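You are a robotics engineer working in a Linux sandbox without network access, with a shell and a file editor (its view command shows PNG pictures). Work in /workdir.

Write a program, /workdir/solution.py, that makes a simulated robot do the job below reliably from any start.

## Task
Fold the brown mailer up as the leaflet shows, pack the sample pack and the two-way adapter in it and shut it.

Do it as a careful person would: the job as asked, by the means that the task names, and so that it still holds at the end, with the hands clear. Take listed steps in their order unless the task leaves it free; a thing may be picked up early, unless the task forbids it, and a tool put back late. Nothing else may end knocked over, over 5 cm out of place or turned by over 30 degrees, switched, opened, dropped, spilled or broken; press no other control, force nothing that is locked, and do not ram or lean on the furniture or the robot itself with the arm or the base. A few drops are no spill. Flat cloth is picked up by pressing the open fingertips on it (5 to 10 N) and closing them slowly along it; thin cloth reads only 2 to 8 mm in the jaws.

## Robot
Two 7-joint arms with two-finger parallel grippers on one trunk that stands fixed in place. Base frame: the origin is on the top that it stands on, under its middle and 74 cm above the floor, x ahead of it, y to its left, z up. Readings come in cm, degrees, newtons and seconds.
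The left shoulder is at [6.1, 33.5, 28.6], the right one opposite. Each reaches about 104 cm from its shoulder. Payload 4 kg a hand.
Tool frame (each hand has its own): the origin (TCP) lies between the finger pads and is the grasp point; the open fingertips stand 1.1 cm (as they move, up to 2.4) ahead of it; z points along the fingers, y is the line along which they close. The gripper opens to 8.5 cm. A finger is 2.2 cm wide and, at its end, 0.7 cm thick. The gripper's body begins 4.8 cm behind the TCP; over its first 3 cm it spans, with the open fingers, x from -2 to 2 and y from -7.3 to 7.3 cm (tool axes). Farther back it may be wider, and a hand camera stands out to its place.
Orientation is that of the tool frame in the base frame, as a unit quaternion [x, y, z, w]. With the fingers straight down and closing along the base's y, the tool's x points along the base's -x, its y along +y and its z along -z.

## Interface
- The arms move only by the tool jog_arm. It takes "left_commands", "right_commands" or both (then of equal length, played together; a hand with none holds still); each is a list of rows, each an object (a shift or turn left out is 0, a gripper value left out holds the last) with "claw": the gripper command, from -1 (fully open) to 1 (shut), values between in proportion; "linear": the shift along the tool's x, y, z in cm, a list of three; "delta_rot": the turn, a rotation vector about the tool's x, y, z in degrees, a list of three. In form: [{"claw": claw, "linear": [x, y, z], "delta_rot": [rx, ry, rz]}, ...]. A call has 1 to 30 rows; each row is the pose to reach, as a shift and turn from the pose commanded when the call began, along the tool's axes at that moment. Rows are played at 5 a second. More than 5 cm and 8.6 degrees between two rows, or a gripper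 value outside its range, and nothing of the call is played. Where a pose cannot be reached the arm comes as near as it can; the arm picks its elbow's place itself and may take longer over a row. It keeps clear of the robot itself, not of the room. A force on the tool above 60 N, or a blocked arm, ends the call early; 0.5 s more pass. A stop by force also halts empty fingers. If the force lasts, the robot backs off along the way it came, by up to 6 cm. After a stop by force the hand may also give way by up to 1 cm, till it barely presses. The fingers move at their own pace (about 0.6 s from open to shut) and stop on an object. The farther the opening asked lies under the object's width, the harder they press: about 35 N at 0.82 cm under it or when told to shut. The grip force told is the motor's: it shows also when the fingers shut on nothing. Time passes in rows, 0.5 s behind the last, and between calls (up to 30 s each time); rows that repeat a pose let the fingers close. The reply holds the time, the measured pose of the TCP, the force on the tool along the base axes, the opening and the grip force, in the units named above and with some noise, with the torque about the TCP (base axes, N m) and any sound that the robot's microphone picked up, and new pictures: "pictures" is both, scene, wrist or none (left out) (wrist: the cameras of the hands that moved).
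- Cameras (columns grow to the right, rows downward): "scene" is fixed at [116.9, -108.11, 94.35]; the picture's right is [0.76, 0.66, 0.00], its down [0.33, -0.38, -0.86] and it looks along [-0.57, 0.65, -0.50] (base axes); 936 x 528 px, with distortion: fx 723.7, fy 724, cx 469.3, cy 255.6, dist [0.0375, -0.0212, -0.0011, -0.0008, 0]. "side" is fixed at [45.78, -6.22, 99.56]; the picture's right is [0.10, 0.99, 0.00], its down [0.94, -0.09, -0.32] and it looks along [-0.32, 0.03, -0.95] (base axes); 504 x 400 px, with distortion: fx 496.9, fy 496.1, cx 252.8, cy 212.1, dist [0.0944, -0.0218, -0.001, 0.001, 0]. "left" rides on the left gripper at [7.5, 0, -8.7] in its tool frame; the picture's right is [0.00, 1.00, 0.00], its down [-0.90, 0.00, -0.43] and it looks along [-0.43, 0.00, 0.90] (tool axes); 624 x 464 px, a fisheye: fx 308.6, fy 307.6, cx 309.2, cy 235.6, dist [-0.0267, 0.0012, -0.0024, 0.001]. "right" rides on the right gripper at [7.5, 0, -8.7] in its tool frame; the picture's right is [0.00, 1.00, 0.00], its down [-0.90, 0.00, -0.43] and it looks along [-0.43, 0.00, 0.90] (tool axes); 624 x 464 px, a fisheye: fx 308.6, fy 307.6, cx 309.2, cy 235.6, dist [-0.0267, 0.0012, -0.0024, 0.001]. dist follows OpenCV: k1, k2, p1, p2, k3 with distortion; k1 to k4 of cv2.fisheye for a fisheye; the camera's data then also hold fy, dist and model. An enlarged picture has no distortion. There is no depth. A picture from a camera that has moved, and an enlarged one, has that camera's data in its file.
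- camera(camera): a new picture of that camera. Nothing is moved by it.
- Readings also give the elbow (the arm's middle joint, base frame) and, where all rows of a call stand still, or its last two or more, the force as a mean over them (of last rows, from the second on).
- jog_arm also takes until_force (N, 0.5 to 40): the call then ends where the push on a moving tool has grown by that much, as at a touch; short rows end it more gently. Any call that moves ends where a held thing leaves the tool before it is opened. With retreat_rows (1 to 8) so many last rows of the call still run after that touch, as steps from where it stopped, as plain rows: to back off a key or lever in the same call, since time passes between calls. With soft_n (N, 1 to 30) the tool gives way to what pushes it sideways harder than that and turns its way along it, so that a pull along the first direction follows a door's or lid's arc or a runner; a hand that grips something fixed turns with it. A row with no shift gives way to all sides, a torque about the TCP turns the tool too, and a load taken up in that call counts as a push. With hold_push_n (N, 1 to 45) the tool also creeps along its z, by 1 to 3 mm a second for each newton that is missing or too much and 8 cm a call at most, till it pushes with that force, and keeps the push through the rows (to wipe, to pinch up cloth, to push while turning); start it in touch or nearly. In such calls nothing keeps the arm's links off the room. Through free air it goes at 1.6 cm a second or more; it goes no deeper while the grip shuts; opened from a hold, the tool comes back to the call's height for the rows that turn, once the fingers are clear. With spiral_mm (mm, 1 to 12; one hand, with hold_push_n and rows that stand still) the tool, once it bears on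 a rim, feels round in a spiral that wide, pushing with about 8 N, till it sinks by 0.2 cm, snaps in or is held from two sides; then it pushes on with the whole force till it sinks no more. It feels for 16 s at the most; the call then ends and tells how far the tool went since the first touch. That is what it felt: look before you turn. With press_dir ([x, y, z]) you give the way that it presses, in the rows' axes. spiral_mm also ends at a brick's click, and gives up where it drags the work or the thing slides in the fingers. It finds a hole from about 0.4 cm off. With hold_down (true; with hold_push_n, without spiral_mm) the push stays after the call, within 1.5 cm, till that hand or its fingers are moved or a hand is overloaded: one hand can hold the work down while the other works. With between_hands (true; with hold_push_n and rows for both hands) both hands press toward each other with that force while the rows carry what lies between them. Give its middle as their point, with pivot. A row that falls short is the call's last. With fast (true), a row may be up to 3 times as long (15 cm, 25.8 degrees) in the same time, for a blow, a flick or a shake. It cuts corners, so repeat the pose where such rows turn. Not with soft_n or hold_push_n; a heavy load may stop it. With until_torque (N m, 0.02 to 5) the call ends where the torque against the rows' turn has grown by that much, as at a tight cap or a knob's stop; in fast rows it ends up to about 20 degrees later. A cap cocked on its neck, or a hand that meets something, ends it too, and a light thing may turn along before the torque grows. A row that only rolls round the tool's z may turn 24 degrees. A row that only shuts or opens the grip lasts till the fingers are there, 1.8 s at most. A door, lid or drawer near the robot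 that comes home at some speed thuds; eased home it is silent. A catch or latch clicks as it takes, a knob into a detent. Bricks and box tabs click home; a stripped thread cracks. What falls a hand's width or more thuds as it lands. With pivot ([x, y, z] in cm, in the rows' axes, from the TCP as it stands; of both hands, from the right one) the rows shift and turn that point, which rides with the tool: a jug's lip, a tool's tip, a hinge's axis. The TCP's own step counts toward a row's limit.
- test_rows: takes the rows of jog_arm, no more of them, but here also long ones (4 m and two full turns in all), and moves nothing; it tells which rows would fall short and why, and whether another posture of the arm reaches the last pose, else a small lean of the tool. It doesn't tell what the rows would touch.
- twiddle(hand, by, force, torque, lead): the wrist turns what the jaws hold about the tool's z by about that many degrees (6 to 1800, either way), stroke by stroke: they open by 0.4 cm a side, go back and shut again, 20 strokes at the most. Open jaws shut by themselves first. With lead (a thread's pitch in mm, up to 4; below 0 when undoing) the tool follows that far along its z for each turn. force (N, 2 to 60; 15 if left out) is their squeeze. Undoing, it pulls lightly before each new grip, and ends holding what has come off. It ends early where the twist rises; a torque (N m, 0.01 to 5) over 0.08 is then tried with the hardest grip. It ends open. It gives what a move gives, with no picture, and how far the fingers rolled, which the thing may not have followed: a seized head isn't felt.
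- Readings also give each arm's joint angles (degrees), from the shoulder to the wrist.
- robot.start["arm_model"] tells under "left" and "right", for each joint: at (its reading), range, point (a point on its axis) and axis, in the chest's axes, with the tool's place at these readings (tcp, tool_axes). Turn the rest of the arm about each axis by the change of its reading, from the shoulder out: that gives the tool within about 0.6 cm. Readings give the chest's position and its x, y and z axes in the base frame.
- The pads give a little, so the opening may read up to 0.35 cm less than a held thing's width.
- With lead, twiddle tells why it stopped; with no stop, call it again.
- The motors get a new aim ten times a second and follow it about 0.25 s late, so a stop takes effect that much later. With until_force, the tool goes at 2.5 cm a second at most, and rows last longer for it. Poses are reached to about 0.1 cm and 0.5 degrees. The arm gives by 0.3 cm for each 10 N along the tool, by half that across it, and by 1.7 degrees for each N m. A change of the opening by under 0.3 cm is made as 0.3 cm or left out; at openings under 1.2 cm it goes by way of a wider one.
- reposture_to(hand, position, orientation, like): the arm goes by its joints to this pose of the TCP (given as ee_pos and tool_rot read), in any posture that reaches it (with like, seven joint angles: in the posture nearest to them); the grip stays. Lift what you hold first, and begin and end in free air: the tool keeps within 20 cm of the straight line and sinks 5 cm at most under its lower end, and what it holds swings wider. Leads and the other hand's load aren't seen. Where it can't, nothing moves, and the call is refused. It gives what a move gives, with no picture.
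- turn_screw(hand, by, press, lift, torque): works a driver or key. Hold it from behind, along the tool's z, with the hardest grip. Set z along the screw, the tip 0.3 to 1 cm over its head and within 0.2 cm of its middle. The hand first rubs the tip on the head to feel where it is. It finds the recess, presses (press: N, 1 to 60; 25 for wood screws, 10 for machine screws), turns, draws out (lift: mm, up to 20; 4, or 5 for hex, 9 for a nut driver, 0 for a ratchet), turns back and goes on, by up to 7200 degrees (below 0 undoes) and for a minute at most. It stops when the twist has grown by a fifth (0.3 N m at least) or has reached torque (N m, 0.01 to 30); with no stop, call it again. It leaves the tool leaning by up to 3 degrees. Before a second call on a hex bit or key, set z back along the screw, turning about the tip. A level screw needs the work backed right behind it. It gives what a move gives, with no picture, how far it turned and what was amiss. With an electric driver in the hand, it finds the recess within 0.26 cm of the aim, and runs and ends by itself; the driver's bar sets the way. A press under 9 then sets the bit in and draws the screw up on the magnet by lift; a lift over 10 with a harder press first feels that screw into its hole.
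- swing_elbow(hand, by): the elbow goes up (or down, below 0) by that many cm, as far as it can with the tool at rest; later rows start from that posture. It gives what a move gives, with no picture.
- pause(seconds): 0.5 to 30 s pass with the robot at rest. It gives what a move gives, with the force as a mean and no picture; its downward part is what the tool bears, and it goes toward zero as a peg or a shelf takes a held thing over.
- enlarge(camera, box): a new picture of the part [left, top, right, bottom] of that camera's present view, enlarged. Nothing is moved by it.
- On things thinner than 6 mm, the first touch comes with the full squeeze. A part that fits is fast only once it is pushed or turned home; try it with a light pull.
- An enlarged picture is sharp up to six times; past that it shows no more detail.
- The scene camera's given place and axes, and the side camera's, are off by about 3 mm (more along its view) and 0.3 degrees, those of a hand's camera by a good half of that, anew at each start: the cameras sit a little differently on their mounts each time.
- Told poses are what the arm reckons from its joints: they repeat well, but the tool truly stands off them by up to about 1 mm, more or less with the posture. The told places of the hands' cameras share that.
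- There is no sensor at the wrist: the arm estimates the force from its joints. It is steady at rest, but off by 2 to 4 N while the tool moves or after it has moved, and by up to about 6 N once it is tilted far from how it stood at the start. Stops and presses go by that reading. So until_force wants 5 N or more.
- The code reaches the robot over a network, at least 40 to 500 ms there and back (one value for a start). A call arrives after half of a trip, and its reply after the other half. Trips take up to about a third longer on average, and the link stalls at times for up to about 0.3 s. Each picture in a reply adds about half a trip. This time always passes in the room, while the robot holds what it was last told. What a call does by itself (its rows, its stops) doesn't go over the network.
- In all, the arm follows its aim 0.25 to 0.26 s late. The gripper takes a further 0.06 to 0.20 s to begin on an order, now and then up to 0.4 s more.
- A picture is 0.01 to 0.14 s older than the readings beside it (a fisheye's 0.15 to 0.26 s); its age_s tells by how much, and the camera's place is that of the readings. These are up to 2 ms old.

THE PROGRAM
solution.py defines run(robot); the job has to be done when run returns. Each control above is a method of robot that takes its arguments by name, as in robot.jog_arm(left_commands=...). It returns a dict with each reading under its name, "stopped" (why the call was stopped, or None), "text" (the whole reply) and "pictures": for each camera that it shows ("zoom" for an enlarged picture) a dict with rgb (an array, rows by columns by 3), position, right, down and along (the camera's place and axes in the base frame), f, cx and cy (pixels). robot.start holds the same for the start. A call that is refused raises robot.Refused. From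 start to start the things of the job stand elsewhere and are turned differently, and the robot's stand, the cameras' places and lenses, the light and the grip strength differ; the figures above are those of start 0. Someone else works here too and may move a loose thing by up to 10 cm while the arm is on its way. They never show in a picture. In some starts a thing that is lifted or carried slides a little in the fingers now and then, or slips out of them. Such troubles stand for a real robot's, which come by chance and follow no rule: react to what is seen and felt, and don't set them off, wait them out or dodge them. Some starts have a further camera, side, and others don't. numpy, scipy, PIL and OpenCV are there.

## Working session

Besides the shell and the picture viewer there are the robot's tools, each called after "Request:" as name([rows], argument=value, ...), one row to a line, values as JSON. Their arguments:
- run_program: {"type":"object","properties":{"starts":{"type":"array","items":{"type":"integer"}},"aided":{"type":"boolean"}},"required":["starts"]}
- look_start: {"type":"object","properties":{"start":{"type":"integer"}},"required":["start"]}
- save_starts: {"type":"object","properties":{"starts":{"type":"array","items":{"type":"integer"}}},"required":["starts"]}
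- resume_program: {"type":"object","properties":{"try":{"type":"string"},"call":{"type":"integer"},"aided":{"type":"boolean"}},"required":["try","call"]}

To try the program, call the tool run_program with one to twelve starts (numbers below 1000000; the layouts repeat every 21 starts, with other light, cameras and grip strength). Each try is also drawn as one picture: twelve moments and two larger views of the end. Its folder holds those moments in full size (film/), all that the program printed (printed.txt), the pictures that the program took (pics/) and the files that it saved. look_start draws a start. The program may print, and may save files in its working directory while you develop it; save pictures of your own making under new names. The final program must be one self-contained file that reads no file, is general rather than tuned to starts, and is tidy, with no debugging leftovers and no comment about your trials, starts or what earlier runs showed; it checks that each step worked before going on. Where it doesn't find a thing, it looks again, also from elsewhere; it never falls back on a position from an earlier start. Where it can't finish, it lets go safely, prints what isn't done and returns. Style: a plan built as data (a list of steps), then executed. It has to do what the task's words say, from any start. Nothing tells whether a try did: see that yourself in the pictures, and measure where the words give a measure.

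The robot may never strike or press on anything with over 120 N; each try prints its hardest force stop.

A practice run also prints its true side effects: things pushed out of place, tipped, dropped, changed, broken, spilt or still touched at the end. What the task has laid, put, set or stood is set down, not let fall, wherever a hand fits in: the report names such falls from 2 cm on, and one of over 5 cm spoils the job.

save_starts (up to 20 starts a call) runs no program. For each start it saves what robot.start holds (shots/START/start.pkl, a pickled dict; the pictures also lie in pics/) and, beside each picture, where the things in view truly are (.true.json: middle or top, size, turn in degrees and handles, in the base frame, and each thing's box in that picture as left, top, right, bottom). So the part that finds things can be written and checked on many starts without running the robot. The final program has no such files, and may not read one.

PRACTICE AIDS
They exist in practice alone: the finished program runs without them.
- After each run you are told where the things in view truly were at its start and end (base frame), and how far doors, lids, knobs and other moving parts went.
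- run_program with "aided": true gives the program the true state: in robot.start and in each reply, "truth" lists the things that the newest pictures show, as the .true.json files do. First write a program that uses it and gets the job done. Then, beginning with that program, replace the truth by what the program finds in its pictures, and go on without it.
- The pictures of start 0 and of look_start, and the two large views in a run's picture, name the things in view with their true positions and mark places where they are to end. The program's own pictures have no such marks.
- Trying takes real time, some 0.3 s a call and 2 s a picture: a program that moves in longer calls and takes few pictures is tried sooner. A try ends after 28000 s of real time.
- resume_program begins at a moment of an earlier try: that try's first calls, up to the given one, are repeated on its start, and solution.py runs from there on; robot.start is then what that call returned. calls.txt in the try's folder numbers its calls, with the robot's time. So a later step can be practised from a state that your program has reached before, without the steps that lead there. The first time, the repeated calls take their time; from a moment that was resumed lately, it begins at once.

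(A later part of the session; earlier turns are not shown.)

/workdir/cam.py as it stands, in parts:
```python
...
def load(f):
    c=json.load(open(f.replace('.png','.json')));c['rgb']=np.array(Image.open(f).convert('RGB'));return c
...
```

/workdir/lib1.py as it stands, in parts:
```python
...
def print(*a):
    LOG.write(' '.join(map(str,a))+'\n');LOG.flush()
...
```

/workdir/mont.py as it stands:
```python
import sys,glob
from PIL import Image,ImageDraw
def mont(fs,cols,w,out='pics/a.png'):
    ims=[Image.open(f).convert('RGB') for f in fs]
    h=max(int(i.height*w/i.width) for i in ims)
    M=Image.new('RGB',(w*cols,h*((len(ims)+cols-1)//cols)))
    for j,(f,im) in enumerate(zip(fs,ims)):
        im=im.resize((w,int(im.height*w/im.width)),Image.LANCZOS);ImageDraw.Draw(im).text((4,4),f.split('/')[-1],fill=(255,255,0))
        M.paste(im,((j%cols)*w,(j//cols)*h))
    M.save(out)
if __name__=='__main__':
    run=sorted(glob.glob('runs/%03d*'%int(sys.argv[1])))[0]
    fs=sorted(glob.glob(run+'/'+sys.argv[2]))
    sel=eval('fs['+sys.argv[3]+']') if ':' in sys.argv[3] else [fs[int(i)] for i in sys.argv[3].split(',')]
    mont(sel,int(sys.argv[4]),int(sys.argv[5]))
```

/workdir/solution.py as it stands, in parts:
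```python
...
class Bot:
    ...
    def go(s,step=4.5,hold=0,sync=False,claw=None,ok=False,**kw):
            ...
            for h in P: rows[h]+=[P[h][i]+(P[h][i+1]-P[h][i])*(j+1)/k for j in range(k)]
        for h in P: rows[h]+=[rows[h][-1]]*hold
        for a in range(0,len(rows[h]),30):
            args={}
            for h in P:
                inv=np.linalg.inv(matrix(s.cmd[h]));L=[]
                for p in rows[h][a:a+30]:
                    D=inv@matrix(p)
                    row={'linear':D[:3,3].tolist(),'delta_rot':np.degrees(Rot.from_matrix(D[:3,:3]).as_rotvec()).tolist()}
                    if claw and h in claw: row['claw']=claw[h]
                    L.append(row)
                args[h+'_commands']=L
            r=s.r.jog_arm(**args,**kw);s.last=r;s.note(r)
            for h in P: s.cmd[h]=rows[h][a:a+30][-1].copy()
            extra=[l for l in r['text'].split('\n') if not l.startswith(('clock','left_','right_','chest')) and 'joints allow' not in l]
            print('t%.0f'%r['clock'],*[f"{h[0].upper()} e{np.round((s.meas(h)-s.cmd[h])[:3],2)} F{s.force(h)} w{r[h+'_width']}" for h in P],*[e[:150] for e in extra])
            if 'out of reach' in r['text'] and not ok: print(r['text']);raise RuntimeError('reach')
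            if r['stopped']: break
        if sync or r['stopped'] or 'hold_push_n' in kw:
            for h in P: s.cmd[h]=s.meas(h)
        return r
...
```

```bash
cd /workdir && cat runs/011*/log.txt | cut -c1-170
```

```text
t5 L e[0.02 0.02 0.  ] F[ 0.3 -0.4 -0.1] w0.0 R e[-0.04  0.02  0.02] F[-0.1 -2.2 -0.8] w0.0
t8 L e[-0.04 -0.   -0.02] F[-0.4  0.5  0.7] w0.0 R e[-0.08 -0.08 -0.06] F[-1.3 -0.1  0.1] w0.0
t9 L e[ 0.03 -0.03 -0.36] F[-3.   8.2 41.8] w0.0
t11 R e[0.03 0.07 0.08] F[-0.9  0.  -0.1] w0.0
t12 R e[0.04 0.05 0.02] F[-0.6  0.2 -0.4] w0.0
t13 R e[0.07 0.07 0.17] F[-0.9 -0.6  2.9] w0.0
t14 R e[0.07 0.06 0.37] F[-1.6  0.   6.1] w0.0
t15 R e[ 0.04 -0.04 -0.02] F[-0.5 -0.3 -0.3] w0.0
t17 R e[ 0.76 -0.04  0.18] F[10.7 -3.1 -0.5] w0.0
t18 R e[ 0.76 -0.04  0.1 ] F[10.9 -3.1 -0.7] w0.0
  a 3 True [3.7] wall 3.7 tipz 0.39 over bottom corner -0.02 [23.5, -3.8, 0.2] 87.0 [-1.4 -0.2]
t19 R e[ 0.75 -0.05  0.1 ] F[11.4 -2.8 -1.1] w0.0
  a 6 True [6.0] wall 6.0 tipz 0.67 over bottom corner 0.01 [23.5, -3.8, 0.2] 87.0 [-1.4 -0.2]
t20 R e[ 0.72 -0.06  0.09] F[11.6 -3.4 -1.1] w0.0
  a 9 True [8.5] wall 8.5 tipz 0.95 over bottom corner 0.02 [23.5, -3.8, 0.2] 87.0 [-1.4 -0.2]
t20 R e[ 0.72 -0.05  0.09] F[11.2 -3.6 -0.8] w0.0
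  a 12 True [11.3] wall 11.3 tipz 1.23 over bottom corner -0.01 [23.4, -3.8, 0.2] 87.0 [-1.4 -0.2]
t21 R e[ 0.75 -0.07  0.05] F[12.2 -2.8 -1.5] w0.0
  a 15 True [13.7] wall 13.7 tipz 1.47 over bottom corner -0.03 [23.4, -3.8, 0.2] 87.0 [-1.4 -0.2]
t22 R e[ 0.76 -0.08  0.11] F[10.9 -3.  -0.8] w0.0
  a 18 True [16.5] wall 16.5 tipz 1.81 over bottom corner 0.02 [23.4, -3.9, 0.2] 87.0 [-1.4 -0.2]
t23 R e[ 0.73 -0.1   0.14] F[10.3 -2.5  0.2] w0.0
  a 22 True [20.3] wall 20.4 tipz 2.20 over bottom corner -0.00 [23.4, -3.9, 0.2] 87.0 [-1.4 -0.1]
t24 R e[ 0.77 -0.1   0.11] F[ 9.9 -2.7  0.5] w0.0
  a 26 True [23.5] wall 23.8 tipz 2.52 over bottom corner -0.03 [23.4, -3.9, 0.2] 87.0 [-1.4 -0.1]
t25 R e[ 0.78 -0.12  0.21] F[10.8 -2.8  1.9] w0.0
  a 30 True [27.8] wall 27.8 tipz 2.96 over bottom corner 0.01 [23.4, -3.9, 0.2] 87.0 [-1.4 -0.1]
t26 R e[ 0.76 -0.09  0.29] F[10.6 -3.2  2.2] w0.0
  a 35 True [32.9] wall 32.9 tipz 3.44 over bottom corner -0.01 [23.4, -3.9, 0.2] 87.0 [-1.4 -0.1]
t27 R e[ 0.78 -0.1   0.29] F[12.  -3.8  2.6] w0.0
  a 40 True [37.2] wall 37.2 tipz 3.82 over bottom corner -0.02 [23.4, -3.9, 0.2] 87.0 [-1.4 -0.1]
t29 R e[-0.05 -0.01  0.09] F[-0.4 -0.1 -0.9] w0.0
[13.1]
  Z fw=13.1 [([23.4, -3.9, 0.2], 87.0, 0)]
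t33 R e[ 0.06  0.02 10.86] F[-0.7 -1.   0.2] w0.0 right hand out of reach, approached as far as the arm can: row 12 (row 12: joint 4 at its end (1 is at the shoulder); sh
clock: 32.6
left_ee_pos: [20.75, 1.28, 2.62]
left_tool_rot: [1.0, -0.026, 0.001, 0.0]
left_contact_force: [-3.2, 7.6, 41.6]
left_still pressing with: 40
left_wrist_torque: [-0.17, 0.4, 0.18]
left_width: 0.0
left_grasp_force: 11.5
left_joint angles: [55.9, 35.9, -12.2, 124.5, 20.1, 21.4, -81.7]
left_elbow: [20.2, 13.02, 62.79]
right_ee_pos: [22.18, -28.34, 14.26]
right_tool_rot: [0.727, 0.687, -0.001, 0.001]
right_contact_force: [-0.7, -1.0, 0.2]
right_wrist_torque: [0.21, -0.06, -0.06]
right_width: 0.0
right_grasp_force: 16.4
right_joint angles: [-41.0, -1.6, -54.0, 144.9, -1.9, 36.1, 75.3]
right_elbow: [4.21, -32.48, 70.59]
right hand out of reach, approached as far as the arm can: row 12 (row 12: joint 4 at its end (1 is at the shoulder); short by 3.5 cm and 0.0 degrees)
right joints allow a turn about the tool's z of: [330.0, -100.0]
chest position: [-0.01, -0.01, 28.59]
chest axes: [[1.0, 0.0, 0.0003], [0.0, 1.0, 0.0], [-0.0003, 0.0, 1.0]]
```

```bash
cd /workdir
python3 - <<'E'
import pickle,numpy as np,json,glob
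s=pickle.load(open('shots/13/start.pkl','rb'))
print(s.keys())
for h in ('left','right'):
    m=s['arm_model'][h]
    print(h,{k:v for k,v in m.items() if k!='joints'})
    for j in m['joints']: print(j)
E=pickle.load(open('edges.pkl','rb'))
for n in range(20):
    T={}
    for f in glob.glob(f'shots/{n}/pics/*.true.json'):
        d=json.load(open(f))
        for t in (d if isinstance(d,list) else d.get('things',d)): T[t['name']]=t
    print(n,np.round(E[n],1) if n in E else None,*[(k[:4],T[k]['centre'][:2],T[k]['yaw']) for k in ('brown mailer','sample pack','two-way adapter') if k in T], len(glob.glob(f'shots/{n}/pics/*.png')))
E
```

```text
dict_keys(['stopped', 'text', 'clock', 'left_ee_pos', 'left_tool_rot', 'left_contact_force', 'left_wrist_torque', 'left_width', 'left_grasp_force', 'left_joint angles', 'left_elbow', 'right_ee_pos', 'right_tool_rot', 'right_contact_force', 'right_wrist_torque', 'right_width', 'right_grasp_force', 'right_joint angles', 'right_elbow', 'chest position', 'chest axes', 'pictures', 'arm_model'])
left {'at': [-3.35, 22.88, -40.24, 95.95, 15.85, 66.98, 139.1], 'range': [[-175.0, 175.0], [-126.0, 126.0], [-175.0, 175.0], [2.0, 145.0], [-175.0, 175.0], [-117.0, 117.0], [-175.0, 175.0]], 'point': [[6.0, 33.0, -12.83], [5.97, 33.54, 0.0], [14.1, 34.65, 19.39], [21.91, 34.62, 38.93], [36.06, 21.55, 30.95], [43.42, 15.15, 26.81], [43.41, 15.13, 10.06]], 'axis': [[0.0, 0.0, -1.0], [-0.0584, 0.9983, 0.0], [0.3882, 0.0227, 0.9213], [0.5496, 0.7968, -0.2512], [0.6956, -0.6029, -0.3907], [0.655, 0.7556, 0.0002], [0.0004, 0.0, -1.0]], 'slides': [False, False, False, False, False, False, False], 'tcp': [43.42, 15.13, -4.14], 'tool_axes': [[-1.0, 0.0003, -0.0004], [0.0003, 1.0, 0.0], [0.0004, 0.0, -1.0]]}Traceback (most recent call last):
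  File "<stdin>", line 7, in <module>
KeyError: 'joints'
```

```bash
cd /workdir && python3 - <<'E'
import pickle,numpy as np,json,glob
E=pickle.load(open('edges.pkl','rb'))
for n in range(20):
    T={}
    for f in glob.glob(f'shots/{n}/pics/*.true.json'):
        d=json.load(open(f))
        for t in (d if isinstance(d,list) else d.get('things',d)): T[t['name']]=t
    print(n,E[n] if not hasattr(E[n],'__len__') else [np.round(e,1).tolist() for e in E[n]],*[(k[:4],T[k]['centre'][:2],T[k]['yaw']) for k in ('brown mailer','sample pack','two-way adapter') if k in T], len(glob.glob(f'shots/{n}/pics/*.png')))
E
```

```text
0 [0.0, 38.0] ('brow', [19.3, -5.1], 114.0) ('samp', [17.2, -33.7], 30.0) ('two-', [22.1, 26.2], -167.0) 4
1 [1.0, 38.0] ('brow', [23.4, 5.0], 103.0) ('samp', [2.4, -20.2], -86.0) ('two-', [16.7, 35.3], 62.0) 4
2 [0.0, 43.0] ('brow', [24.1, 10.6], 93.0) ('samp', [25.6, -25.4], 106.0) ('two-', [27.3, 41.7], 15.0) 4
3 [0.0, 37.5] ('brow', [18.3, -4.1], 56.0) ('samp', [23.7, -30.0], 92.0) ('two-', [20.6, 29.5], 39.0) 4
4 [0.0, 42.5] ('brow', [30.2, 6.9], 79.0) ('samp', [3.9, -17.0], -143.0) ('two-', [26.8, 44.1], -84.0) 4
5 [0.0, 37.5] ('brow', [22.9, 9.8], 96.0) ('samp', [18.3, -32.8], -106.0) ('two-', [24.3, 39.9], 58.0) 4
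6 [1.0, 34.0] ('brow', [15.5, 6.4], 88.0) ('samp', [1.1, -20.9], -21.0) ('two-', [22.2, 32.4], -163.0) 4
7 [0.0, 42.5] ('brow', [29.7, 3.4], 110.0) ('samp', [23.3, -31.4], 114.0) ('two-', [34.3, 31.8], 147.0) 4
8 [0.0, 38.5] ('brow', [23.0, -5.2], 66.0) ('samp', [26.2, -29.9], 112.0) ('two-', [16.3, 23.8], -3.0) 4
9 [0.0, 38.0] ('brow', [26.1, -1.2], 113.0) ('samp', [17.8, -30.6], 97.0) ('two-', [20.4, 25.7], -62.0) 4
10 [0.0, 37.5] ('brow', [20.3, 2.2], 79.0) ('samp', [23.6, -37.1], -173.0) ('two-', [21.4, 38.8], -174.0) 4
11 [0.0, 38.0] ('brow', [19.4, 7.9], 85.0) ('samp', [19.5, -40.5], 122.0) ('two-', [22.9, 39.0], 111.0) 4
12 [179.0, 8.5] ('brow', [9.7, 15.8], -98.0) ('samp', [23.1, 41.3], 149.0) ('two-', [19.3, -28.5], 157.0) 4
13 [0.0, 37.5] ('brow', [23.5, -3.8], 87.0) ('samp', [0.7, -21.6], -39.0) ('two-', [13.0, 21.1], 81.0) 4
14 [0.0, 38.0] ('brow', [20.8, -4.5], 120.0) ('samp', [28.3, -33.3], -31.0) ('two-', [6.8, 22.9], -138.0) 4
15 [0.0, 32.5] ('brow', [16.7, -12.4], 65.0) ('samp', [20.9, -39.9], 133.0) ('two-', [0.3, 23.7], 88.0) 4
16 [1.0, 38.0] ('brow', [17.5, -1.7], 128.0) ('samp', [18.4, -30.3], 105.0) ('two-', [24.1, 29.3], -161.0) 4
17 [-1.0, 38.0] ('brow', [18.4, -5.1], 123.0) ('samp', [26.8, -31.6], -20.0) ('two-', [26.2, 23.5], -91.0) 4
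18 [0.0, 28.5] ('brow', [13.9, 12.7], 106.0) ('samp', [9.3, -15.4], 31.0) ('two-', [-0.8, 46.9], -67.0) 4
19 [0.0, 43.0] ('brow', [21.0, 13.6], 124.0) ('samp', [21.2, -22.6], -155.0) ('two-', [31.3, 32.3], 101.0) 4
```

```bash
cd /workdir && cat > lib2.py <<'E'
import numpy as np, time
from scipy.spatial.transform import Rotation as Rot
LOG=open('log.txt','w')
def print(*a):
    LOG.write(' '.join(map(str,a))+'\n');LOG.flush()
HANDS=(1,-1);NAME={1:'left',-1:'right'}
def sin(d): return np.sin(np.radians(d))
def cos(d): return np.cos(np.radians(d))
def turn(v): return Rot.from_rotvec(np.radians(v)).as_matrix()
def axes(p): return turn([-p[5],p[4],0])@turn([0,0,p[3]])@np.diag([1.,-1,-1])
def ahead(w): return np.sqrt(32.5-(max(w,0)/2-.6)**2)-3.27
def matrix(p):
    T=np.eye(4);T[:3,:3]=axes(p);T[:3,3]=p[:3]-ahead(p[6])*T[:3,2];return T
def unpack(R,tcp,near,w):
    up=-R[:,2];s=np.hypot(up[0],up[1]);lean=up[:2]/max(s,1e-9)*np.degrees(np.arctan2(s,up[2]))
    x=turn([lean[1],-lean[0],0])@R[:,0];c=np.degrees(np.arctan2(x[1],x[0]))
    return np.r_[tcp+ahead(w)*R[:,2],near+(c-near+180)%360-180,lean,w]
def span(h,p):
    T=matrix(p);return np.linalg.norm(T[:3,3]-30.95*T[:3,2]-[6,33*h,28.6])
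def eased(h,p,way=(1,0),need=25.3):
    p=p.copy()
    for _ in range(120):
        if span(h,p)>=need: break
        p[4:6]+=.5*np.asarray(way)
    return p
def low(p):
    R=axes(p);p=p.copy();p[2]+=1.1*abs(R[2,0])+(.75+p[6]/2)*abs(R[2,1]);return p
def up(p,dz): return p+[0,0,dz,0,0,0,0]
def back(p,d): return p-np.r_[d*axes(p)[:,2],0,0,0,0]
def jaws(p,w): return np.r_[p[:3]+(ahead(w)-ahead(p[6]))*axes(p)[:,2],p[3:6],w]
class Bot:
    def __init__(s,robot):
        s.r=robot;s.last=robot.start;s.truth={};s.cams={};s.note(robot.start);s.cmd={};s.watch=();s.calls=0
        for h in HANDS:
            p=np.array(s.last[NAME[h]+'_ee_pos']);az=np.degrees(np.arctan2(p[1]-33*h,p[0]-6))
            s.cmd[h]=np.r_[0,0,0,az-h*s.last[NAME[h]+'_joint angles'][6],0,0,s.width(h)];s.cmd[h]=s.meas(h)
    def note(s,r):
        for t in r.get('truth') or []: s.truth[t['name'].replace('brown mailer ','')]=t
        for k,v in (r.get('pictures') or {}).items(): s.cams[k]=v
        s.fresh=[t['name'].replace('brown mailer ','') for t in r.get('truth') or []]
    def width(s,h): return min(s.last[NAME[h]+'_width'],8.5)
    def meas(s,h): return unpack(Rot.from_quat(s.last[NAME[h]+'_tool_rot']).as_matrix(),np.array(s.last[NAME[h]+'_ee_pos']),s.cmd[h][3],s.cmd[h][6])
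    def force(s,h): return np.array(s.last[NAME[h]+'_contact_force'])
    def angles(s,names=None):
        ab=lambda n:''.join(w[0] if w!='wing' else 'W' for w in n.split())
        m=s.truth.get('brown mailer')
        return ' '.join(f"{ab(n)}={s.truth[n]['now']:.0f}" for n in sorted(s.fresh) if 'now' in s.truth[n] and abs(s.truth[n]['now'])>1.5 and (names is None or ab(n) in names))+(f" @{m['centre']} {m['yaw']:.0f}/{m['tilt']}" if 'brown mailer' in s.fresh else '')
    def go(s,P,step=4.5,hold=0,sync=False,ok=False,**kw):
        P={h:(p if isinstance(p,list) else [p]) for h,p in P.items()}
        n=max(len(p) for p in P.values())
        for h in P: P[h]=[s.cmd[h]]+P[h]+[P[h][-1]]*(n-len(P[h]))
        rows={h:[] for h in P}
        for i in range(n):
            k=1
            for h in P:
                d=P[h][i+1]-P[h][i];ang=abs(d[3])+np.hypot(d[4],d[5])
                k=max(k,int(np.ceil(max((np.linalg.norm(d[:3])+2.4*np.radians(np.hypot(d[4],d[5]))+.3*abs(d[6]))/step,ang/8.3))))
            for h in P: rows[h]+=[P[h][i]+(P[h][i+1]-P[h][i])*(j+1)/k for j in range(k)]
        for h in P: rows[h]+=[rows[h][-1]]*hold
        for a in range(0,len(rows[h]),30):
            args={}
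            for h in P:
                inv=np.linalg.inv(matrix(s.cmd[h]));L=[]
                for p in rows[h][a:a+30]:
                    D=inv@matrix(p)
                    L.append({'linear':D[:3,3].tolist(),'delta_rot':np.degrees(Rot.from_matrix(D[:3,:3]).as_rotvec()).tolist(),'claw':float(np.clip(1-p[6]/4.25,-1,1))})
                args[NAME[h]+'_commands']=L
            r=s.r.jog_arm(**args,**kw);s.last=r;s.note(r);s.calls+=1
            for h in P: s.cmd[h]=rows[h][a:a+30][-1].copy()
            extra=[l for l in r['text'].split('\n') if not l.startswith(('clock','left_','right_','chest')) and 'joints allow' not in l]
            f=lambda v,n:' '.join(f'{x:.{n}f}' for x in v)
            print('t%.0f'%r['clock'],*[f"{NAME[h][0].upper()} e({f((s.meas(h)-s.cmd[h])[:3],1)}) F({f(s.force(h),0)}) w{s.width(h):.1f}" for h in P],s.angles(s.watch) if s.watch else '',*[e[:170] for e in extra])
            if 'out of reach' in r['text'] and not ok: print(r['text']);raise RuntimeError('reach')
            if r['stopped']: break
        if sync or r['stopped'] or 'hold_push_n' in kw:
            for h in P: s.cmd[h]=s.meas(h)
        return r
    def press(s,h,n=30): return s.go({h:s.cmd[h]},hold=3,hold_push_n=n,hold_down=True,press_dir=(axes(s.cmd[h]).T@[0,0,-1]).tolist())
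    def rise(s,h,dz=3): return s.go({h:up(s.cmd[h],dz)},sync=True)
    def wait(s,t): s.note(s.r.pause(seconds=t));s.calls+=1
    def zoom(s,cam='scene',p=None,w=55):
        if cam not in s.cams: s.note(s.r.camera(camera=cam));s.calls+=1
        if 'brown mailer' not in s.truth: s.note(s.r.camera(camera='side'));s.calls+=1
        if p is None: p=[*s.truth['brown mailer']['centre'][:2],6]
        c=s.cams[cam];D=np.asarray(p)-c['position'];z=D@c['along']
        u=c['f']*(D@c['right'])/z+c['cx'];v=c['f']*(D@c['down'])/z+c['cy'];w=w*c['f']/z/2
        H,W=c['rgb'].shape[:2];w=min(w,W/2);h=w*H/W;u=np.clip(u,w,W-w);v=np.clip(v,h,H-h)
        s.note(s.r.enlarge(camera=cam,box=[int(u-w),int(v-h),int(u+w),int(v+h)]));s.calls+=1
        print('  Z#%d'%s.calls,s.angles())
class Box:
    def __init__(s,x,y,yaw): s.x,s.y,s.yaw=x,y,yaw
    def __call__(s,h,x,y,z,c=0,lx=0,ly=0,w=0):
        a,b=cos(s.yaw),sin(s.yaw);x,lx=h*x,h*lx
        return np.array([s.x+a*x-b*y,s.y+b*x+a*y,z,s.yaw-90+h*c,a*lx-b*ly,b*lx+a*ly,w],float)
    @property
    def front(s): return np.array([sin(s.yaw),-cos(s.yaw)])
def true_box(b):
    if 'brown mailer' not in b.fresh: b.note(b.r.camera(camera='side'));b.calls+=1
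    m=b.truth['brown mailer'];return Box(*m['centre'][:2],m['yaw'])
def pose(x,y,z,c=0,lx=0,ly=0,w=0): return np.array([x,y,z,c,lx,ly,w],float)
E
cat > st.py <<'E'
def home(b,*hands):
    b.go({h:pose(32,24*h,22) for h in hands or HANDS},sync=True)
def hold(b,h,p,n=30):
    p=low(eased(h,p));b.go({h:[up(p,12),up(p,.3)]},sync=True);b.press(h,n)
def leave(b,h):
    b.rise(h,3);b.go({h:[up(b.cmd[h],9),pose(32,24*h,22)]},sync=True)
def wall_push(B,h,x,a,r=5.3): return B(h,x,-5.9-(r*cos(a)+1.1+.15*sin(a)),.15+r*sin(a)-.15*cos(a))
def raise_front(b,h):
    B=true_box(b)
    hold(b,-h,B(-h,5.5,3,.3,0,10),40)
    A=lambda a:B(h,3.5,-7-5.5*cos(a),5.5*sin(a)-.05)
    b.go({h:[B(h,3.5,-14,10),B(h,3.5,-14,1)]},sync=True)
    b.go({h:[B(h,3.5,-14,-.05),A(0)]},step=.5,hold=2)
    b.go({h:[A(a) for a in (2,4,6,9,12,15,18,21,24,28,32,36,40)]})
    b.go({h:[A(a) for a in (45,50,55)]+[wall_push(B,h,3.5,a) for a in range(60,121,10)]})
    b.go({h:[wall_push(B,h,3.5,a) for a in (100,80,60)]+[B(h,3.5,-11,10)]},sync=True)
    b.zoom()
def grip_pose(B,h,th,om,r=3.0,press=0,w=0):
    L=11.8-press
    return B(h,5,5.9-L*cos(th)-r*cos(om),.15+L*sin(th)+r*sin(om),90,0,om-90,w)
def take_front(b,h):
    B=true_box(b)
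    b.go({h:[grip_pose(B,h,0,70,10,w=4)]},sync=True)
    b.go({h:grip_pose(B,h,0,70,w=4)})
    b.go({h:grip_pose(B,h,0,70)},step=.3,hold=2)
    leave(b,-h)
def roll(b,h,B,B2):
    b.go({h:grip_pose(B,h,0,70)},step=1.5);b.zoom()
    hold(b,-h,B(-h,7,14.5,.3,90,10),20)
    om=lambda t:70+25*t/90 if t<90 else 95+(t-90)*.55
    G=lambda t,p=1:grip_pose(B,h,t,om(t),press=p*.3*np.clip((t-20)/50,0,1))
    for th in (30,55,80): b.go({h:[G(t) for t in np.linspace(th-21,th,6)]})
    b.zoom();b.rise(-h,3);b.go({-h:[B(-h,12,16,14,90,10)]},sync=True);b.go({-h:B(-h,24,12,22,90)},sync=True)
    for th in (95,110,120,130,140): b.go({h:[G(t) for t in np.linspace(th-8,th,3)]})
    b.wait(5);b.zoom();b.zoom('side')
    b.go({h:[G(t,.5) for t in np.linspace(135,90,8)]});b.zoom()
    b.go({h:[G(t,0) for t in np.linspace(85,45,8)]});b.zoom()
    b.go({h:[G(t,0) for t in np.linspace(40,0,8)]});b.zoom()
    b.go({h:grip_pose(B2,h,0,70)},step=1.5)
    b.go({h:grip_pose(B2,h,0,70,w=4)},step=.3,hold=2)
    b.go({h:grip_pose(B2,h,0,70,11,w=4)},sync=True);home(b);b.zoom();b.zoom('side')
E
cat > m.py <<'E'
def run(robot):
    b=Bot(robot);b.watch=('fw','bw','l')
    home(b);raise_front(b,-1);take_front(b,-1);roll(b,-1,Box(33,-4,90),Box(29,0,90))
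E
cat lib2.py st.py m.py > solution.py
```

```text
(no output)
```

Request:
run_program(starts=[13], aided=true)

```text
start 13: the program ran to its end; ended at 78 s after 45 calls; force stops 0; side effects: none; picture: runs/012_start13/film.png
truly, at the start (base frame, cm): brown mailer middle [23.5, -3.8, 0.2], turned 87.0 degrees; sample pack middle [0.7, -21.6, 1.0], turned -39.0 degrees; brown mailer inside top [23.1, -3.8, 0.3], turned 87.0 degrees; two-way adapter middle [13.0, 21.1, 1.0], turned 81.0 degrees; brown mailer right front ear middle [32.9, 7.3, 0.2], turned to -0.0 degrees (shut 90.0, open 0.0); brown mailer left front ear middle [31.8, -15.9, 0.2], turned to -0.0 degrees (shut 90.0, open 0.0); brown mailer right inner wall middle [24.4, 15.6, 0.2], turned to 0.0 degrees (shut 90.0, open 0.0); brown mailer right wall top middle [24.3, 12.1, 0.2], turned to 0.0 degrees (shut 90.0, open 0.0); brown mailer right outer wall middle [24.1, 8.7, 0.2], turned to -0.0 degrees (shut 90.0, open 0.0); brown mailer front wall middle [32.5, -4.3, 0.2], turned to 0.0 degrees (shut 90.0, open 0.0); brown mailer left inner wall middle [22.5, -23.2, 0.2], turned to 0.0 degrees (shut 90.0, open 0.0); brown mailer left wall top middle [22.7, -19.8, 0.2], turned to 0.0 degrees (shut 90.0, open 0.0); brown mailer left outer wall middle [22.8, -16.3, 0.2], turned to -0.0 degrees (shut 90.0, open 0.0); brown mailer right back ear middle [15.1, 8.2, 0.2], turned to 0.0 degrees (shut 90.0, open 0.0); brown mailer back wall middle [14.4, -3.4, 0.2], turned to -0.0 degrees (shut 90.0, open 0.0); brown mailer left back ear middle [14.0, -15.0, 0.2], turned to 0.0 degrees (shut 90.0, open 0.0)
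truly, at the end (base frame, cm): brown mailer middle [28.7, 0.0, 1.8], turned 90.0 degrees; sample pack middle [0.8, -22.5, 1.0], turned -37.0 degrees; brown mailer inside top [28.2, 0.0, 1.8], turned 90.0 degrees; two-way adapter middle [10.8, 22.0, 1.0], turned 49.0 degrees; brown mailer left front ear middle [35.5, -11.6, 6.2], turned to -0.0 degrees (shut 90.0, open 0.0); brown mailer right front ear middle [35.5, 11.6, 6.2], turned to 0.0 degrees (shut 90.0, open 0.0); brown mailer left inner wall middle [28.7, -19.4, 1.8], turned to 0.0 degrees (shut 90.0, open 0.0); brown mailer right inner wall middle [28.6, 19.4, 1.8], turned to -0.4 degrees (shut 90.0, open 0.0); brown mailer left wall top middle [28.7, -16.0, 1.8], turned to 0.0 degrees (shut 90.0, open 0.0); brown mailer right wall top middle [28.6, 16.0, 1.8], turned to -0.3 degrees (shut 90.0, open 0.0); brown mailer left outer wall middle [28.7, -12.5, 1.8], turned to 0.2 degrees (shut 90.0, open 0.0); brown mailer right outer wall middle [28.6, 12.5, 1.8], turned to 0.5 degrees (shut 90.0, open 0.0); brown mailer left back ear middle [20.0, -11.7, 0.2], turned to 0.1 degrees (shut 90.0, open 0.0); brown mailer right back ear middle [19.9, 11.6, 0.3], turned to 0.5 degrees (shut 90.0, open 0.0); brown mailer front wall middle [35.5, 0.0, 6.3], turned to 51.9 degrees (shut 90.0, open 0.0); brown mailer left lid wing middle [10.9, -10.6, 0.3], turned to 0.2 degrees (shut 90.0, open 0.0)
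truly, parts that move: brown mailer right front ear turns from 90 (shut) to 0 (open) degrees: -0 at the start, -0 to -0 on the way, 0 at the end; brown mailer left front ear turns from 90 (shut) to 0 (open) degrees: -0 at the start, -0 to -0 on the way, -0 at the end; brown mailer right inner wall turns from 90 (shut) to 0 (open) degrees: 0 at the start, -1.4 to 0 on the way, -0.4 at the end; brown mailer right wall top turns from 90 (shut) to 0 (open) degrees: 0 at the start, -1.6 to 0 on the way, -0.3 at the end; brown mailer right outer wall turns from 90 (shut) to 0 (open) degrees: -0 at the start, -0.2 to 0.8 on the way, 0.5 at the end; brown mailer front wall turns from 90 (shut) to 0 (open) degrees: 0 at the start, 0 to 118.1 on the way, 51.9 at the end; brown mailer left inner wall turns from 90 (shut) to 0 (open) degrees: 0 at the start, 0 to 0 on the way, 0 at the end; brown mailer left wall top turns from 90 (shut) to 0 (open) degrees: 0 at the start, 0 to 0 on the way, 0 at the end
```

```bash
cd /workdir && cat runs/012*/log.txt | cut -c1-200; python3 mont.py 12 'pics/*zoom.png' 0: 4 390
```

```text
t5 L e(-0.0 -0.0 -0.0) F(0 0 -0) w0.0 R e(-0.0 0.0 -0.0) F(-1 -2 -0) w0.0  @[23.5, -3.8, 0.2] 87/0
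t7 L e(-0.1 -0.0 0.0) F(-0 1 1) w0.0  @[23.5, -3.8, 0.2] 87/0
t9 L e(0.0 0.1 -0.5) F(-5 9 38) w0.0  @[23.5, -3.8, 0.2] 87/0
t11 R e(-0.0 0.0 0.0) F(-0 -1 1) w0.0  @[23.5, -3.8, 0.2] 87/0
t13 R e(0.7 -0.1 0.1) F(10 -4 2) w0.0  @[23.5, -3.8, 0.2] 87/0
t16 R e(0.8 -0.2 0.3) F(11 -4 4) w0.0 fw=37 @[23.4, -3.8, 0.2] 87/0
t19 R e(0.1 -0.0 0.1) F(2 0 3) w0.0 fw=118 @[23.4, -3.8, 0.2] 87/0
t20 R e(-0.0 -0.1 0.0) F(0 -2 0) w0.0 fw=58 @[23.4, -3.9, 0.2] 87/0
  Z#9 fw=58 @[23.4, -3.9, 0.2] 87/0
t24 R e(0.0 0.1 -0.0) F(-2 0 1) w4.0 fw=58 @[23.4, -3.9, 0.2] 87/0
t25 R e(-0.1 -0.0 0.0) F(-1 -1 1) w4.0 fw=58 @[23.4, -3.9, 0.2] 87/0
t28 R e(0.0 0.0 0.1) F(0 -1 1) w0.3 fw=70 @[23.4, -3.9, 0.2] 87/0
t29 L e(0.1 -0.1 -1.5) F(-1 -1 -1) w0.0 fw=70 @[23.4, -3.9, 0.2] 87/0
t32 L e(-0.0 0.1 -0.0) F(0 0 -2) w0.0 fw=70 @[23.4, -3.9, 0.2] 87/0
t34 R e(-0.0 -0.0 0.1) F(-2 0 -0) w0.3 fw=70 @[33.0, -4.0, 0.2] 90/0
  Z#16 fw=70 @[33.0, -4.0, 0.2] 90/0
t38 L e(-0.0 -0.0 -0.1) F(0 -1 2) w0.0 fw=70 @[33.0, -4.1, 0.2] 90/0
t39 L e(0.1 0.1 -0.3) F(-2 2 19) w0.0 fw=70 @[33.0, -4.1, 0.2] 90/0
t41 R e(0.4 -0.1 0.2) F(6 -2 1) w0.3 bw=10 fw=57 l=13 @[32.3, -4.1, 3.9] 90/23
t43 R e(0.4 -0.2 0.3) F(6 -6 4) w0.3 bw=47 fw=36 l=4 @[30.6, -4.2, 5.2] 89/51
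t44 R e(0.2 -0.2 0.3) F(2 -4 4) w0.3 bw=78 fw=16 @[28.2, -4.2, 5.9] 89/78
  Z#22 bw=78 fw=16 @[28.2, -4.2, 5.9] 89/78
t45 L e(0.0 -0.1 -0.7) F(0 1 -1) w0.0 bw=43 fw=42 l=3 @[25.3, -4.1, 6.9] 90/50
t46 L e(-0.0 0.0 0.0) F(-0 1 -1) w0.0 bw=42 fw=42 @[25.3, -4.1, 6.9] 90/50
t48 L e(0.1 -0.0 -0.0) F(-1 0 -1) w0.0 bw=42 fw=42 @[25.3, -4.1, 6.9] 90/50
t49 R e(-0.1 -0.0 -0.0) F(0 1 0) w0.3 bw=42 fw=48 @[22.3, -4.0, 7.0] 90/50
t53 R e(0.0 -0.0 0.1) F(-1 -1 2) w0.3 bw=43 fw=57 @[19.3, -4.1, 6.5] 90/49
t54 R e(0.0 0.0 0.1) F(0 -2 0) w0.3 bw=48 fw=60 l=3 @[17.8, -4.0, 5.4] 90/52
t56 R e(0.5 0.1 0.5) F(9 -5 12) w0.6 bw=52 fw=71 @[17.2, -3.9, 4.9] 89/53
t57 R e(0.2 0.0 0.2) F(6 -2 4) w0.3 bw=39 fw=84 @[14.0, -3.9, 3.9] 89/39
  Z#32 bw=39 fw=84 @[14.0, -3.9, 3.9] 89/39
  Z#33 bw=39 fw=84 @[14.0, -3.9, 3.9] 89/39
t65 R e(-0.0 0.1 0.0) F(-0 -0 -0) w0.3 bw=39 fw=48 @[23.1, -4.0, 7.4] 90/47
  Z#35 bw=38 fw=48 rwt=-2 @[23.1, -4.0, 7.4] 90/47
t67 R e(-0.0 0.0 -0.0) F(-1 -1 0) w0.3 bw=37 fw=43 @[30.9, -4.1, 4.6] 90/40
  Z#37 bw=37 fw=43 rwt=-2 @[30.9, -4.1, 4.6] 90/40
t70 R e(-0.1 -0.1 0.1) F(0 -0 1) w0.3 bw=9 fw=70 @[32.9, -4.0, 0.2] 90/0
  Z#39 bw=9 fw=70 @[32.9, -4.0, 0.2] 90/0
t71 R e(-0.0 -0.0 0.1) F(-1 -1 1) w0.3 bw=9 fw=70 @[28.9, 0.0, 0.2] 90/0
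t73 R e(0.0 0.0 0.1) F(-2 -1 0) w4.0 bw=17 fw=52 @[28.7, 0.0, 1.8] 90/16
t74 R e(0.0 -0.0 0.1) F(-0 -0 -1) w4.0 bw=17 fw=52 @[28.7, 0.0, 1.8] 90/16
t78 L e(0.0 0.0 0.1) F(-2 -0 -0) w0.0 R e(0.0 0.0 -0.0) F(-2 -1 1) w0.0 fw=52 @[28.7, 0.0, 1.8] 90/16
  Z#44 fw=52 @[28.7, 0.0, 1.8] 90/16
  Z#45 fw=52 @[28.7, 0.0, 1.8] 90/16
```

View /workdir/pics/a.png

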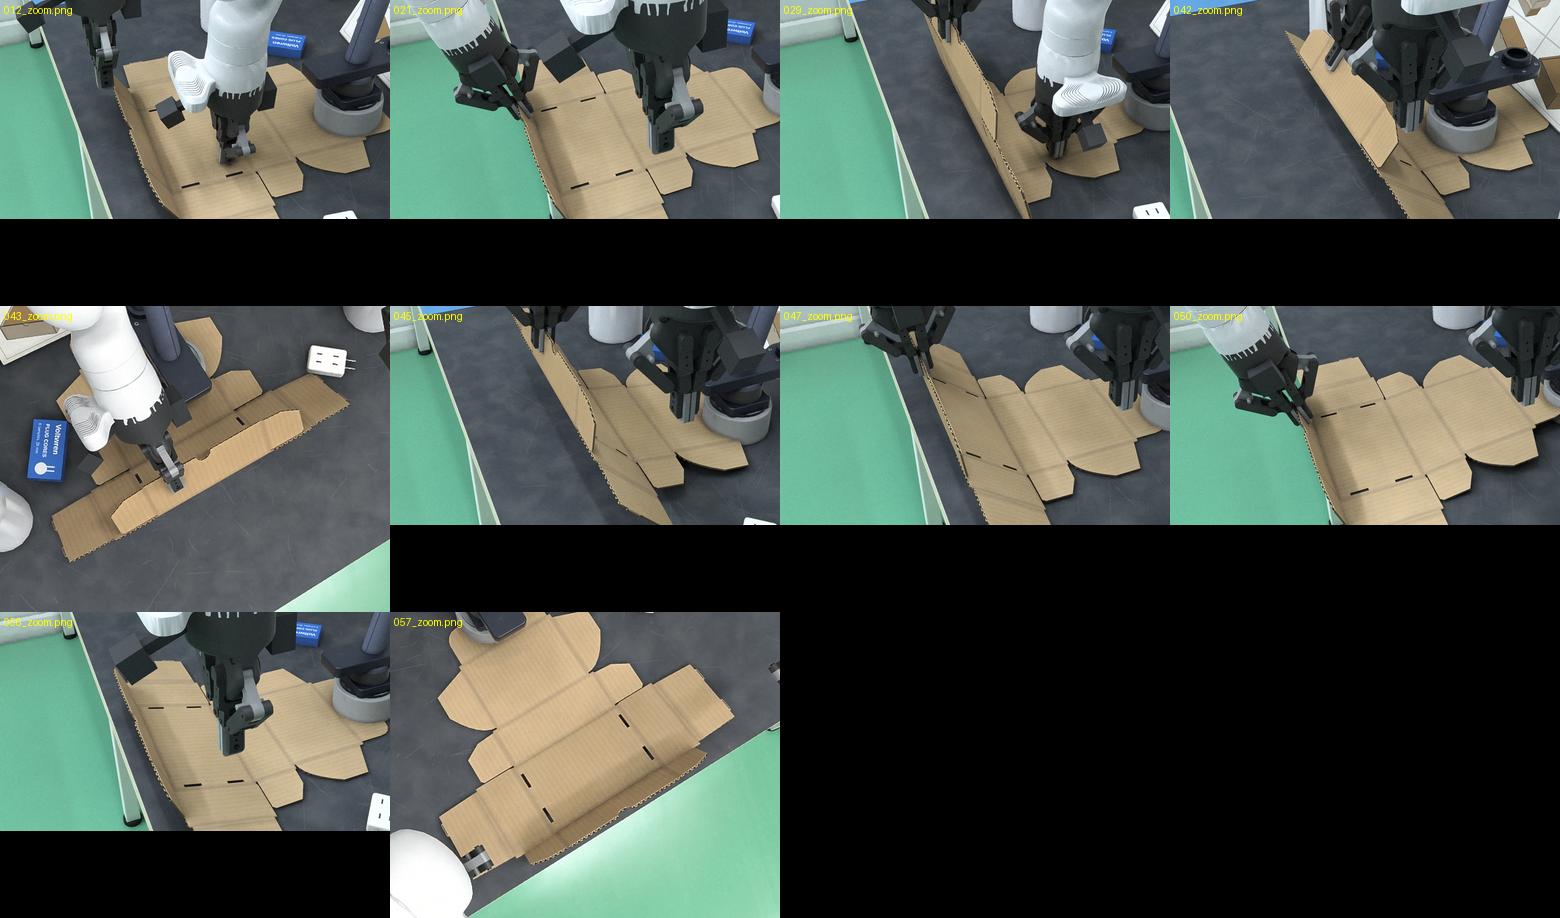

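```bash
cd /workdir
cat > st.py <<'E'
def home(b,*hands):
    b.go({h:pose(32,24*h,22) for h in hands or HANDS},sync=True)
def hold(b,h,p,n=30):
    p=low(eased(h,p));b.go({h:[up(p,12),up(p,.3)]},sync=True);b.press(h,n)
def hold_floor(b,h,X=4.5,y=0,lean=15): hold(b,h,true_box(b)(h,X,y,.3,0,lean),40)
def leave(b,h):
    b.rise(h,3);b.go({h:[up(b.cmd[h],9),pose(32,24*h,22)]},sync=True)
class Flap:
    def __init__(s,B,h,hinge,n,L):
        s.B,s.h,s.hinge,s.n,s.L=B,h,np.array(hinge,float),np.array(n,float),L;s.half=.75*abs(n[0])+1.1*abs(n[1])
    def at(s,d,z): return low(eased(s.h,s.B(s.h,*(s.hinge+s.n*(d+s.half)),z),s.B.front))
    def edge(s,a,bite=.8): return s.at((s.L-bite)*cos(a),(s.L-bite)*sin(a)-.05)
    def face(s,a,under=1.3):
        if a<90: return s.at((s.L-.25*cos(a))*cos(a)+.15*sin(a),max(.15+s.L*sin(a)-under,.1))
        r=s.L-under;return s.at(r*cos(a)+.15*sin(a),.15+r*sin(a)-.15*cos(a))
def lift(b,F,top=50):
    h=F.h
    b.go({h:[F.at(F.L+1,10),F.at(F.L+1,1)]},sync=True)
    b.go({h:[F.at(F.L+1,-.05),F.edge(0)]},step=.5,hold=2)
    b.go({h:[F.edge(a) for a in (2,4,6,9,12,15,18,21,24,28,32,36,40,45,50,55,60,65) if a<=top]})
    b.go({h:[F.edge(top-12),F.edge(top-24),F.at(F.L+.8,F.L*sin(top-26)),F.at(F.L+.8,.6)]},sync=True)
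def crease(b,F,peak=142):
    h=F.h
    b.go({h:[F.face(a) for a in (18,26,34,42,50,60,70,80,90,100,110,120,128,135,peak)]})
    b.wait(4)
    b.go({h:[F.face(a) for a in (125,105,90,75)]+[up(F.face(65),5)]},sync=True)
def raise_front(b,h):
    hold_floor(b,-h,5,2,10)
    F=Flap(true_box(b),h,(3.5,-5.9),(0,-1),6.3);lift(b,F);crease(b,F)
def carry(b,h,B2):
    B=true_box(b);G=lambda B,r=3,w=0:B(h,5,-5.9-r*cos(86),.15+r*sin(86),90,0,-4,w)
    b.go({h:G(B,9,4)},sync=True);b.go({h:G(B,3,4)});b.go({h:G(B)},step=.5,hold=2)
    leave(b,-h)
    b.go({h:G(B2)},step=1.5);b.go({h:G(B2,3,3)},step=.5,hold=1);b.go({h:G(B2,10,3)},sync=True);home(b,h)
def front_ear(b,h):
    B=true_box(b)
    def P(e,z=2.3,r=3.6):
        off=.15+.75*abs(sin(e))+1.1*abs(cos(e))
        return low(eased(h,B(h,9+r*cos(e)+off*sin(e),-6.25+r*sin(e)-off*cos(e),z),B.front))
    b.go({h:[P(-15,10),P(-15)]},sync=True)
    b.go({h:[P(e) for e in (*range(0,131,13),138,145)]})
    b.wait(4)
    b.go({h:[P(e) for e in (125,105,85,65)]+[P(60,10)]},sync=True)
def back_ear(b,h):
    F=Flap(true_box(b),h,(9,8.6),(1,0),5.4);lift(b,F);crease(b,F)
def side_lift(b,h):
    F=Flap(true_box(b),h,(16,0),(1,0),6.45);lift(b,F,65);b.go({h:up(b.cmd[h],10)})
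def raise_back(b,h):
    B=true_box(b)
    def G(a,w=0,out=0):
        lean=30-60*a/90;u,s=3.6,3.1
        p=B(h,9.05,5.9+u*cos(a)-s*sin(a),.15+u*sin(a)+s*cos(a),0,0,lean,w);return back(p,out-1.85)
    b.go({h:[up(G(0,4,6),4),G(0,4,6)]},sync=True);b.go({h:G(0,4)});b.go({h:G(0)},step=.5,hold=2)
    for a in (30,60,90): b.go({h:[G(t) for t in np.linspace(a-25,a,6)]})
    b.zoom();b.press(h,15);leave(b,-h)
def roll_side(b,h):
    B=true_box(b);F=Flap(B,h,(16,0),(1,0),6.45)
    def P(X,z,w,lean):
        d=w/2+.37;return eased(h,B(h,X+d*cos(lean),0,z-d*sin(lean),0,lean,0,w),B.front)
    b.go({h:[F.at(7.5,12),F.at(7.5,.6)]},sync=True)
    b.go({h:[F.face(a) for a in (18,26,34,42,50,60)]})
    for k in [(17,6,0,0),(15,7.2,0,5),(13,8.5,0,10),(9.5,10.5,0,20),(6.5,10,4,28),(5,8.7,7,30),(4.3,7.3,5.7,22),(4.5,5,4.9,8),(5.5,3.2,3.8,0),(7,2.4,2.2,0),(8.63,2.4,0,0)]:
        b.go({h:P(*k)},step=1)
        if k[0] in (9.5,5,4.5,8.63): b.zoom()
E
cat > m.py <<'E'
def run(robot):
    b=Bot(robot);b.watch=None or 'fw bw l lfe rfe lbe rbe low lwt liw row rwt riw'.split()
    home(b);raise_front(b,-1);b.zoom();carry(b,-1,Box(29,0,90));b.zoom()
    hold_floor(b,-1);back_ear(b,1);b.zoom();side_lift(b,1);home(b,1);leave(b,-1)
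    hold_floor(b,1);front_ear(b,-1);back_ear(b,-1);side_lift(b,-1);b.zoom()
    raise_back(b,-1);b.zoom();front_ear(b,1);b.zoom();roll_side(b,1)
E
cat lib2.py st.py m.py > solution.py
```

```text
(no output)
```

Request:
run_program(starts=[13], aided=true)

```text
start 13: the program ran to its end; ended at 180 s after 91 calls; force stops 0; side effects: mailer flap is still touched; mailer left back ear is still touched; picture: runs/013_start13/film.png
truly, at the start (base frame, cm): brown mailer middle [23.5, -3.8, 0.2], turned 87.0 degrees; sample pack middle [0.7, -21.6, 1.0], turned -39.0 degrees; brown mailer inside top [23.1, -3.8, 0.3], turned 87.0 degrees; two-way adapter middle [13.0, 21.1, 1.0], turned 81.0 degrees; brown mailer right front ear middle [32.9, 7.3, 0.2], turned to -0.0 degrees (shut 90.0, open 0.0); brown mailer left front ear middle [31.8, -15.9, 0.2], turned to -0.0 degrees (shut 90.0, open 0.0); brown mailer right inner wall middle [24.4, 15.6, 0.2], turned to 0.0 degrees (shut 90.0, open 0.0); brown mailer right wall top middle [24.3, 12.1, 0.2], turned to 0.0 degrees (shut 90.0, open 0.0); brown mailer right outer wall middle [24.1, 8.7, 0.2], turned to -0.0 degrees (shut 90.0, open 0.0); brown mailer front wall middle [32.5, -4.3, 0.2], turned to 0.0 degrees (shut 90.0, open 0.0); brown mailer left inner wall middle [22.5, -23.2, 0.2], turned to 0.0 degrees (shut 90.0, open 0.0); brown mailer left wall top middle [22.7, -19.8, 0.2], turned to 0.0 degrees (shut 90.0, open 0.0); brown mailer left outer wall middle [22.8, -16.3, 0.2], turned to -0.0 degrees (shut 90.0, open 0.0); brown mailer right back ear middle [15.1, 8.2, 0.2], turned to 0.0 degrees (shut 90.0, open 0.0); brown mailer back wall middle [14.4, -3.4, 0.2],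 turned to -0.0 degrees (shut 90.0, open 0.0); brown mailer left back ear middle [14.0, -15.0, 0.2], turned to 0.0 degrees (shut 90.0, open 0.0)
truly, at the end (base frame, cm): brown mailer middle [30.1, 0.4, 0.2], turned 92.0 degrees; sample pack middle [0.7, -21.6, 1.0], turned -39.0 degrees; brown mailer inside top [29.7, 0.4, 0.3], turned 92.0 degrees; two-way adapter middle [13.0, 21.1, 1.0], turned 81.0 degrees; brown mailer left back ear middle [25.6, -8.9, 4.0], turned to 87.1 degrees (shut 90.0, open 0.0); brown mailer right outer wall middle [29.6, 12.9, 0.2], turned to 0.5 degrees (shut 90.0, open 0.0); brown mailer left outer wall middle [30.6, -12.1, 0.2], turned to 0.1 degrees (shut 90.0, open 0.0); brown mailer right back ear middle [22.4, 11.7, 2.9], turned to 0.3 degrees (shut 90.0, open 0.0); brown mailer right wall top middle [29.5, 16.3, 0.2], turned to -0.8 degrees (shut 90.0, open 0.0); brown mailer right front ear middle [37.3, 12.3, 2.6], turned to -1.4 degrees (shut 90.0, open 0.0); brown mailer left wall top middle [30.8, -15.6, 0.2], turned to 1.0 degrees (shut 90.0, open 0.0); brown mailer left front ear middle [35.9, -8.8, 4.1], turned to 81.1 degrees (shut 90.0, open 0.0); brown mailer back wall middle [22.8, 0.1, 3.0], turned to 63.3 degrees (shut 90.0, open 0.0); brown mailer right inner wall middle [29.4, 19.2, 2.1], turned to 37.1 degrees (shut 90.0, open 0.0); brown mailer left lid wing middle [16.1, -10.7, 4.8], turned to 0.1 degrees (shut 90.0, open 0.0); brown mailer left inner wall middle [30.9, -18.6, 1.7], turned to 27.5 degrees (shut 90.0, open 0.0)
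truly, parts that move: brown mailer right front ear turns from 90 (shut) to 0 (open) degrees: -0 at the start, -6.9 to -0 on the way, -1.4 at the end; brown mailer left front ear turns from 90 (shut) to 0 (open) degrees: -0 at the start, -6.9 to 141.8 on the way, 81.1 at the end; brown mailer right inner wall turns from 90 (shut) to 0 (open) degrees: 0 at the start, 0 to 76 on the way, 37.1 at the end; brown mailer right wall top turns from 90 (shut) to 0 (open) degrees: 0 at the start, -0.9 to 10.2 on the way, -0.8 at the end; brown mailer right outer wall turns from 90 (shut) to 0 (open) degrees: -0 at the start, -0.1 to 2.1 on the way, 0.5 at the end; brown mailer front wall turns from 90 (shut) to 0 (open) degrees: 0 at the start, 0 to 138.2 on the way, 56.7 at the end; brown mailer left inner wall turns from 90 (shut) to 0 (open) degrees: 0 at the start, 0 to 61.4 on the way, 27.5 at the end; brown mailer left wall top turns from 90 (shut) to 0 (open) degrees: 0 at the start, 0 to 4.2 on the way, 1 at the end
```

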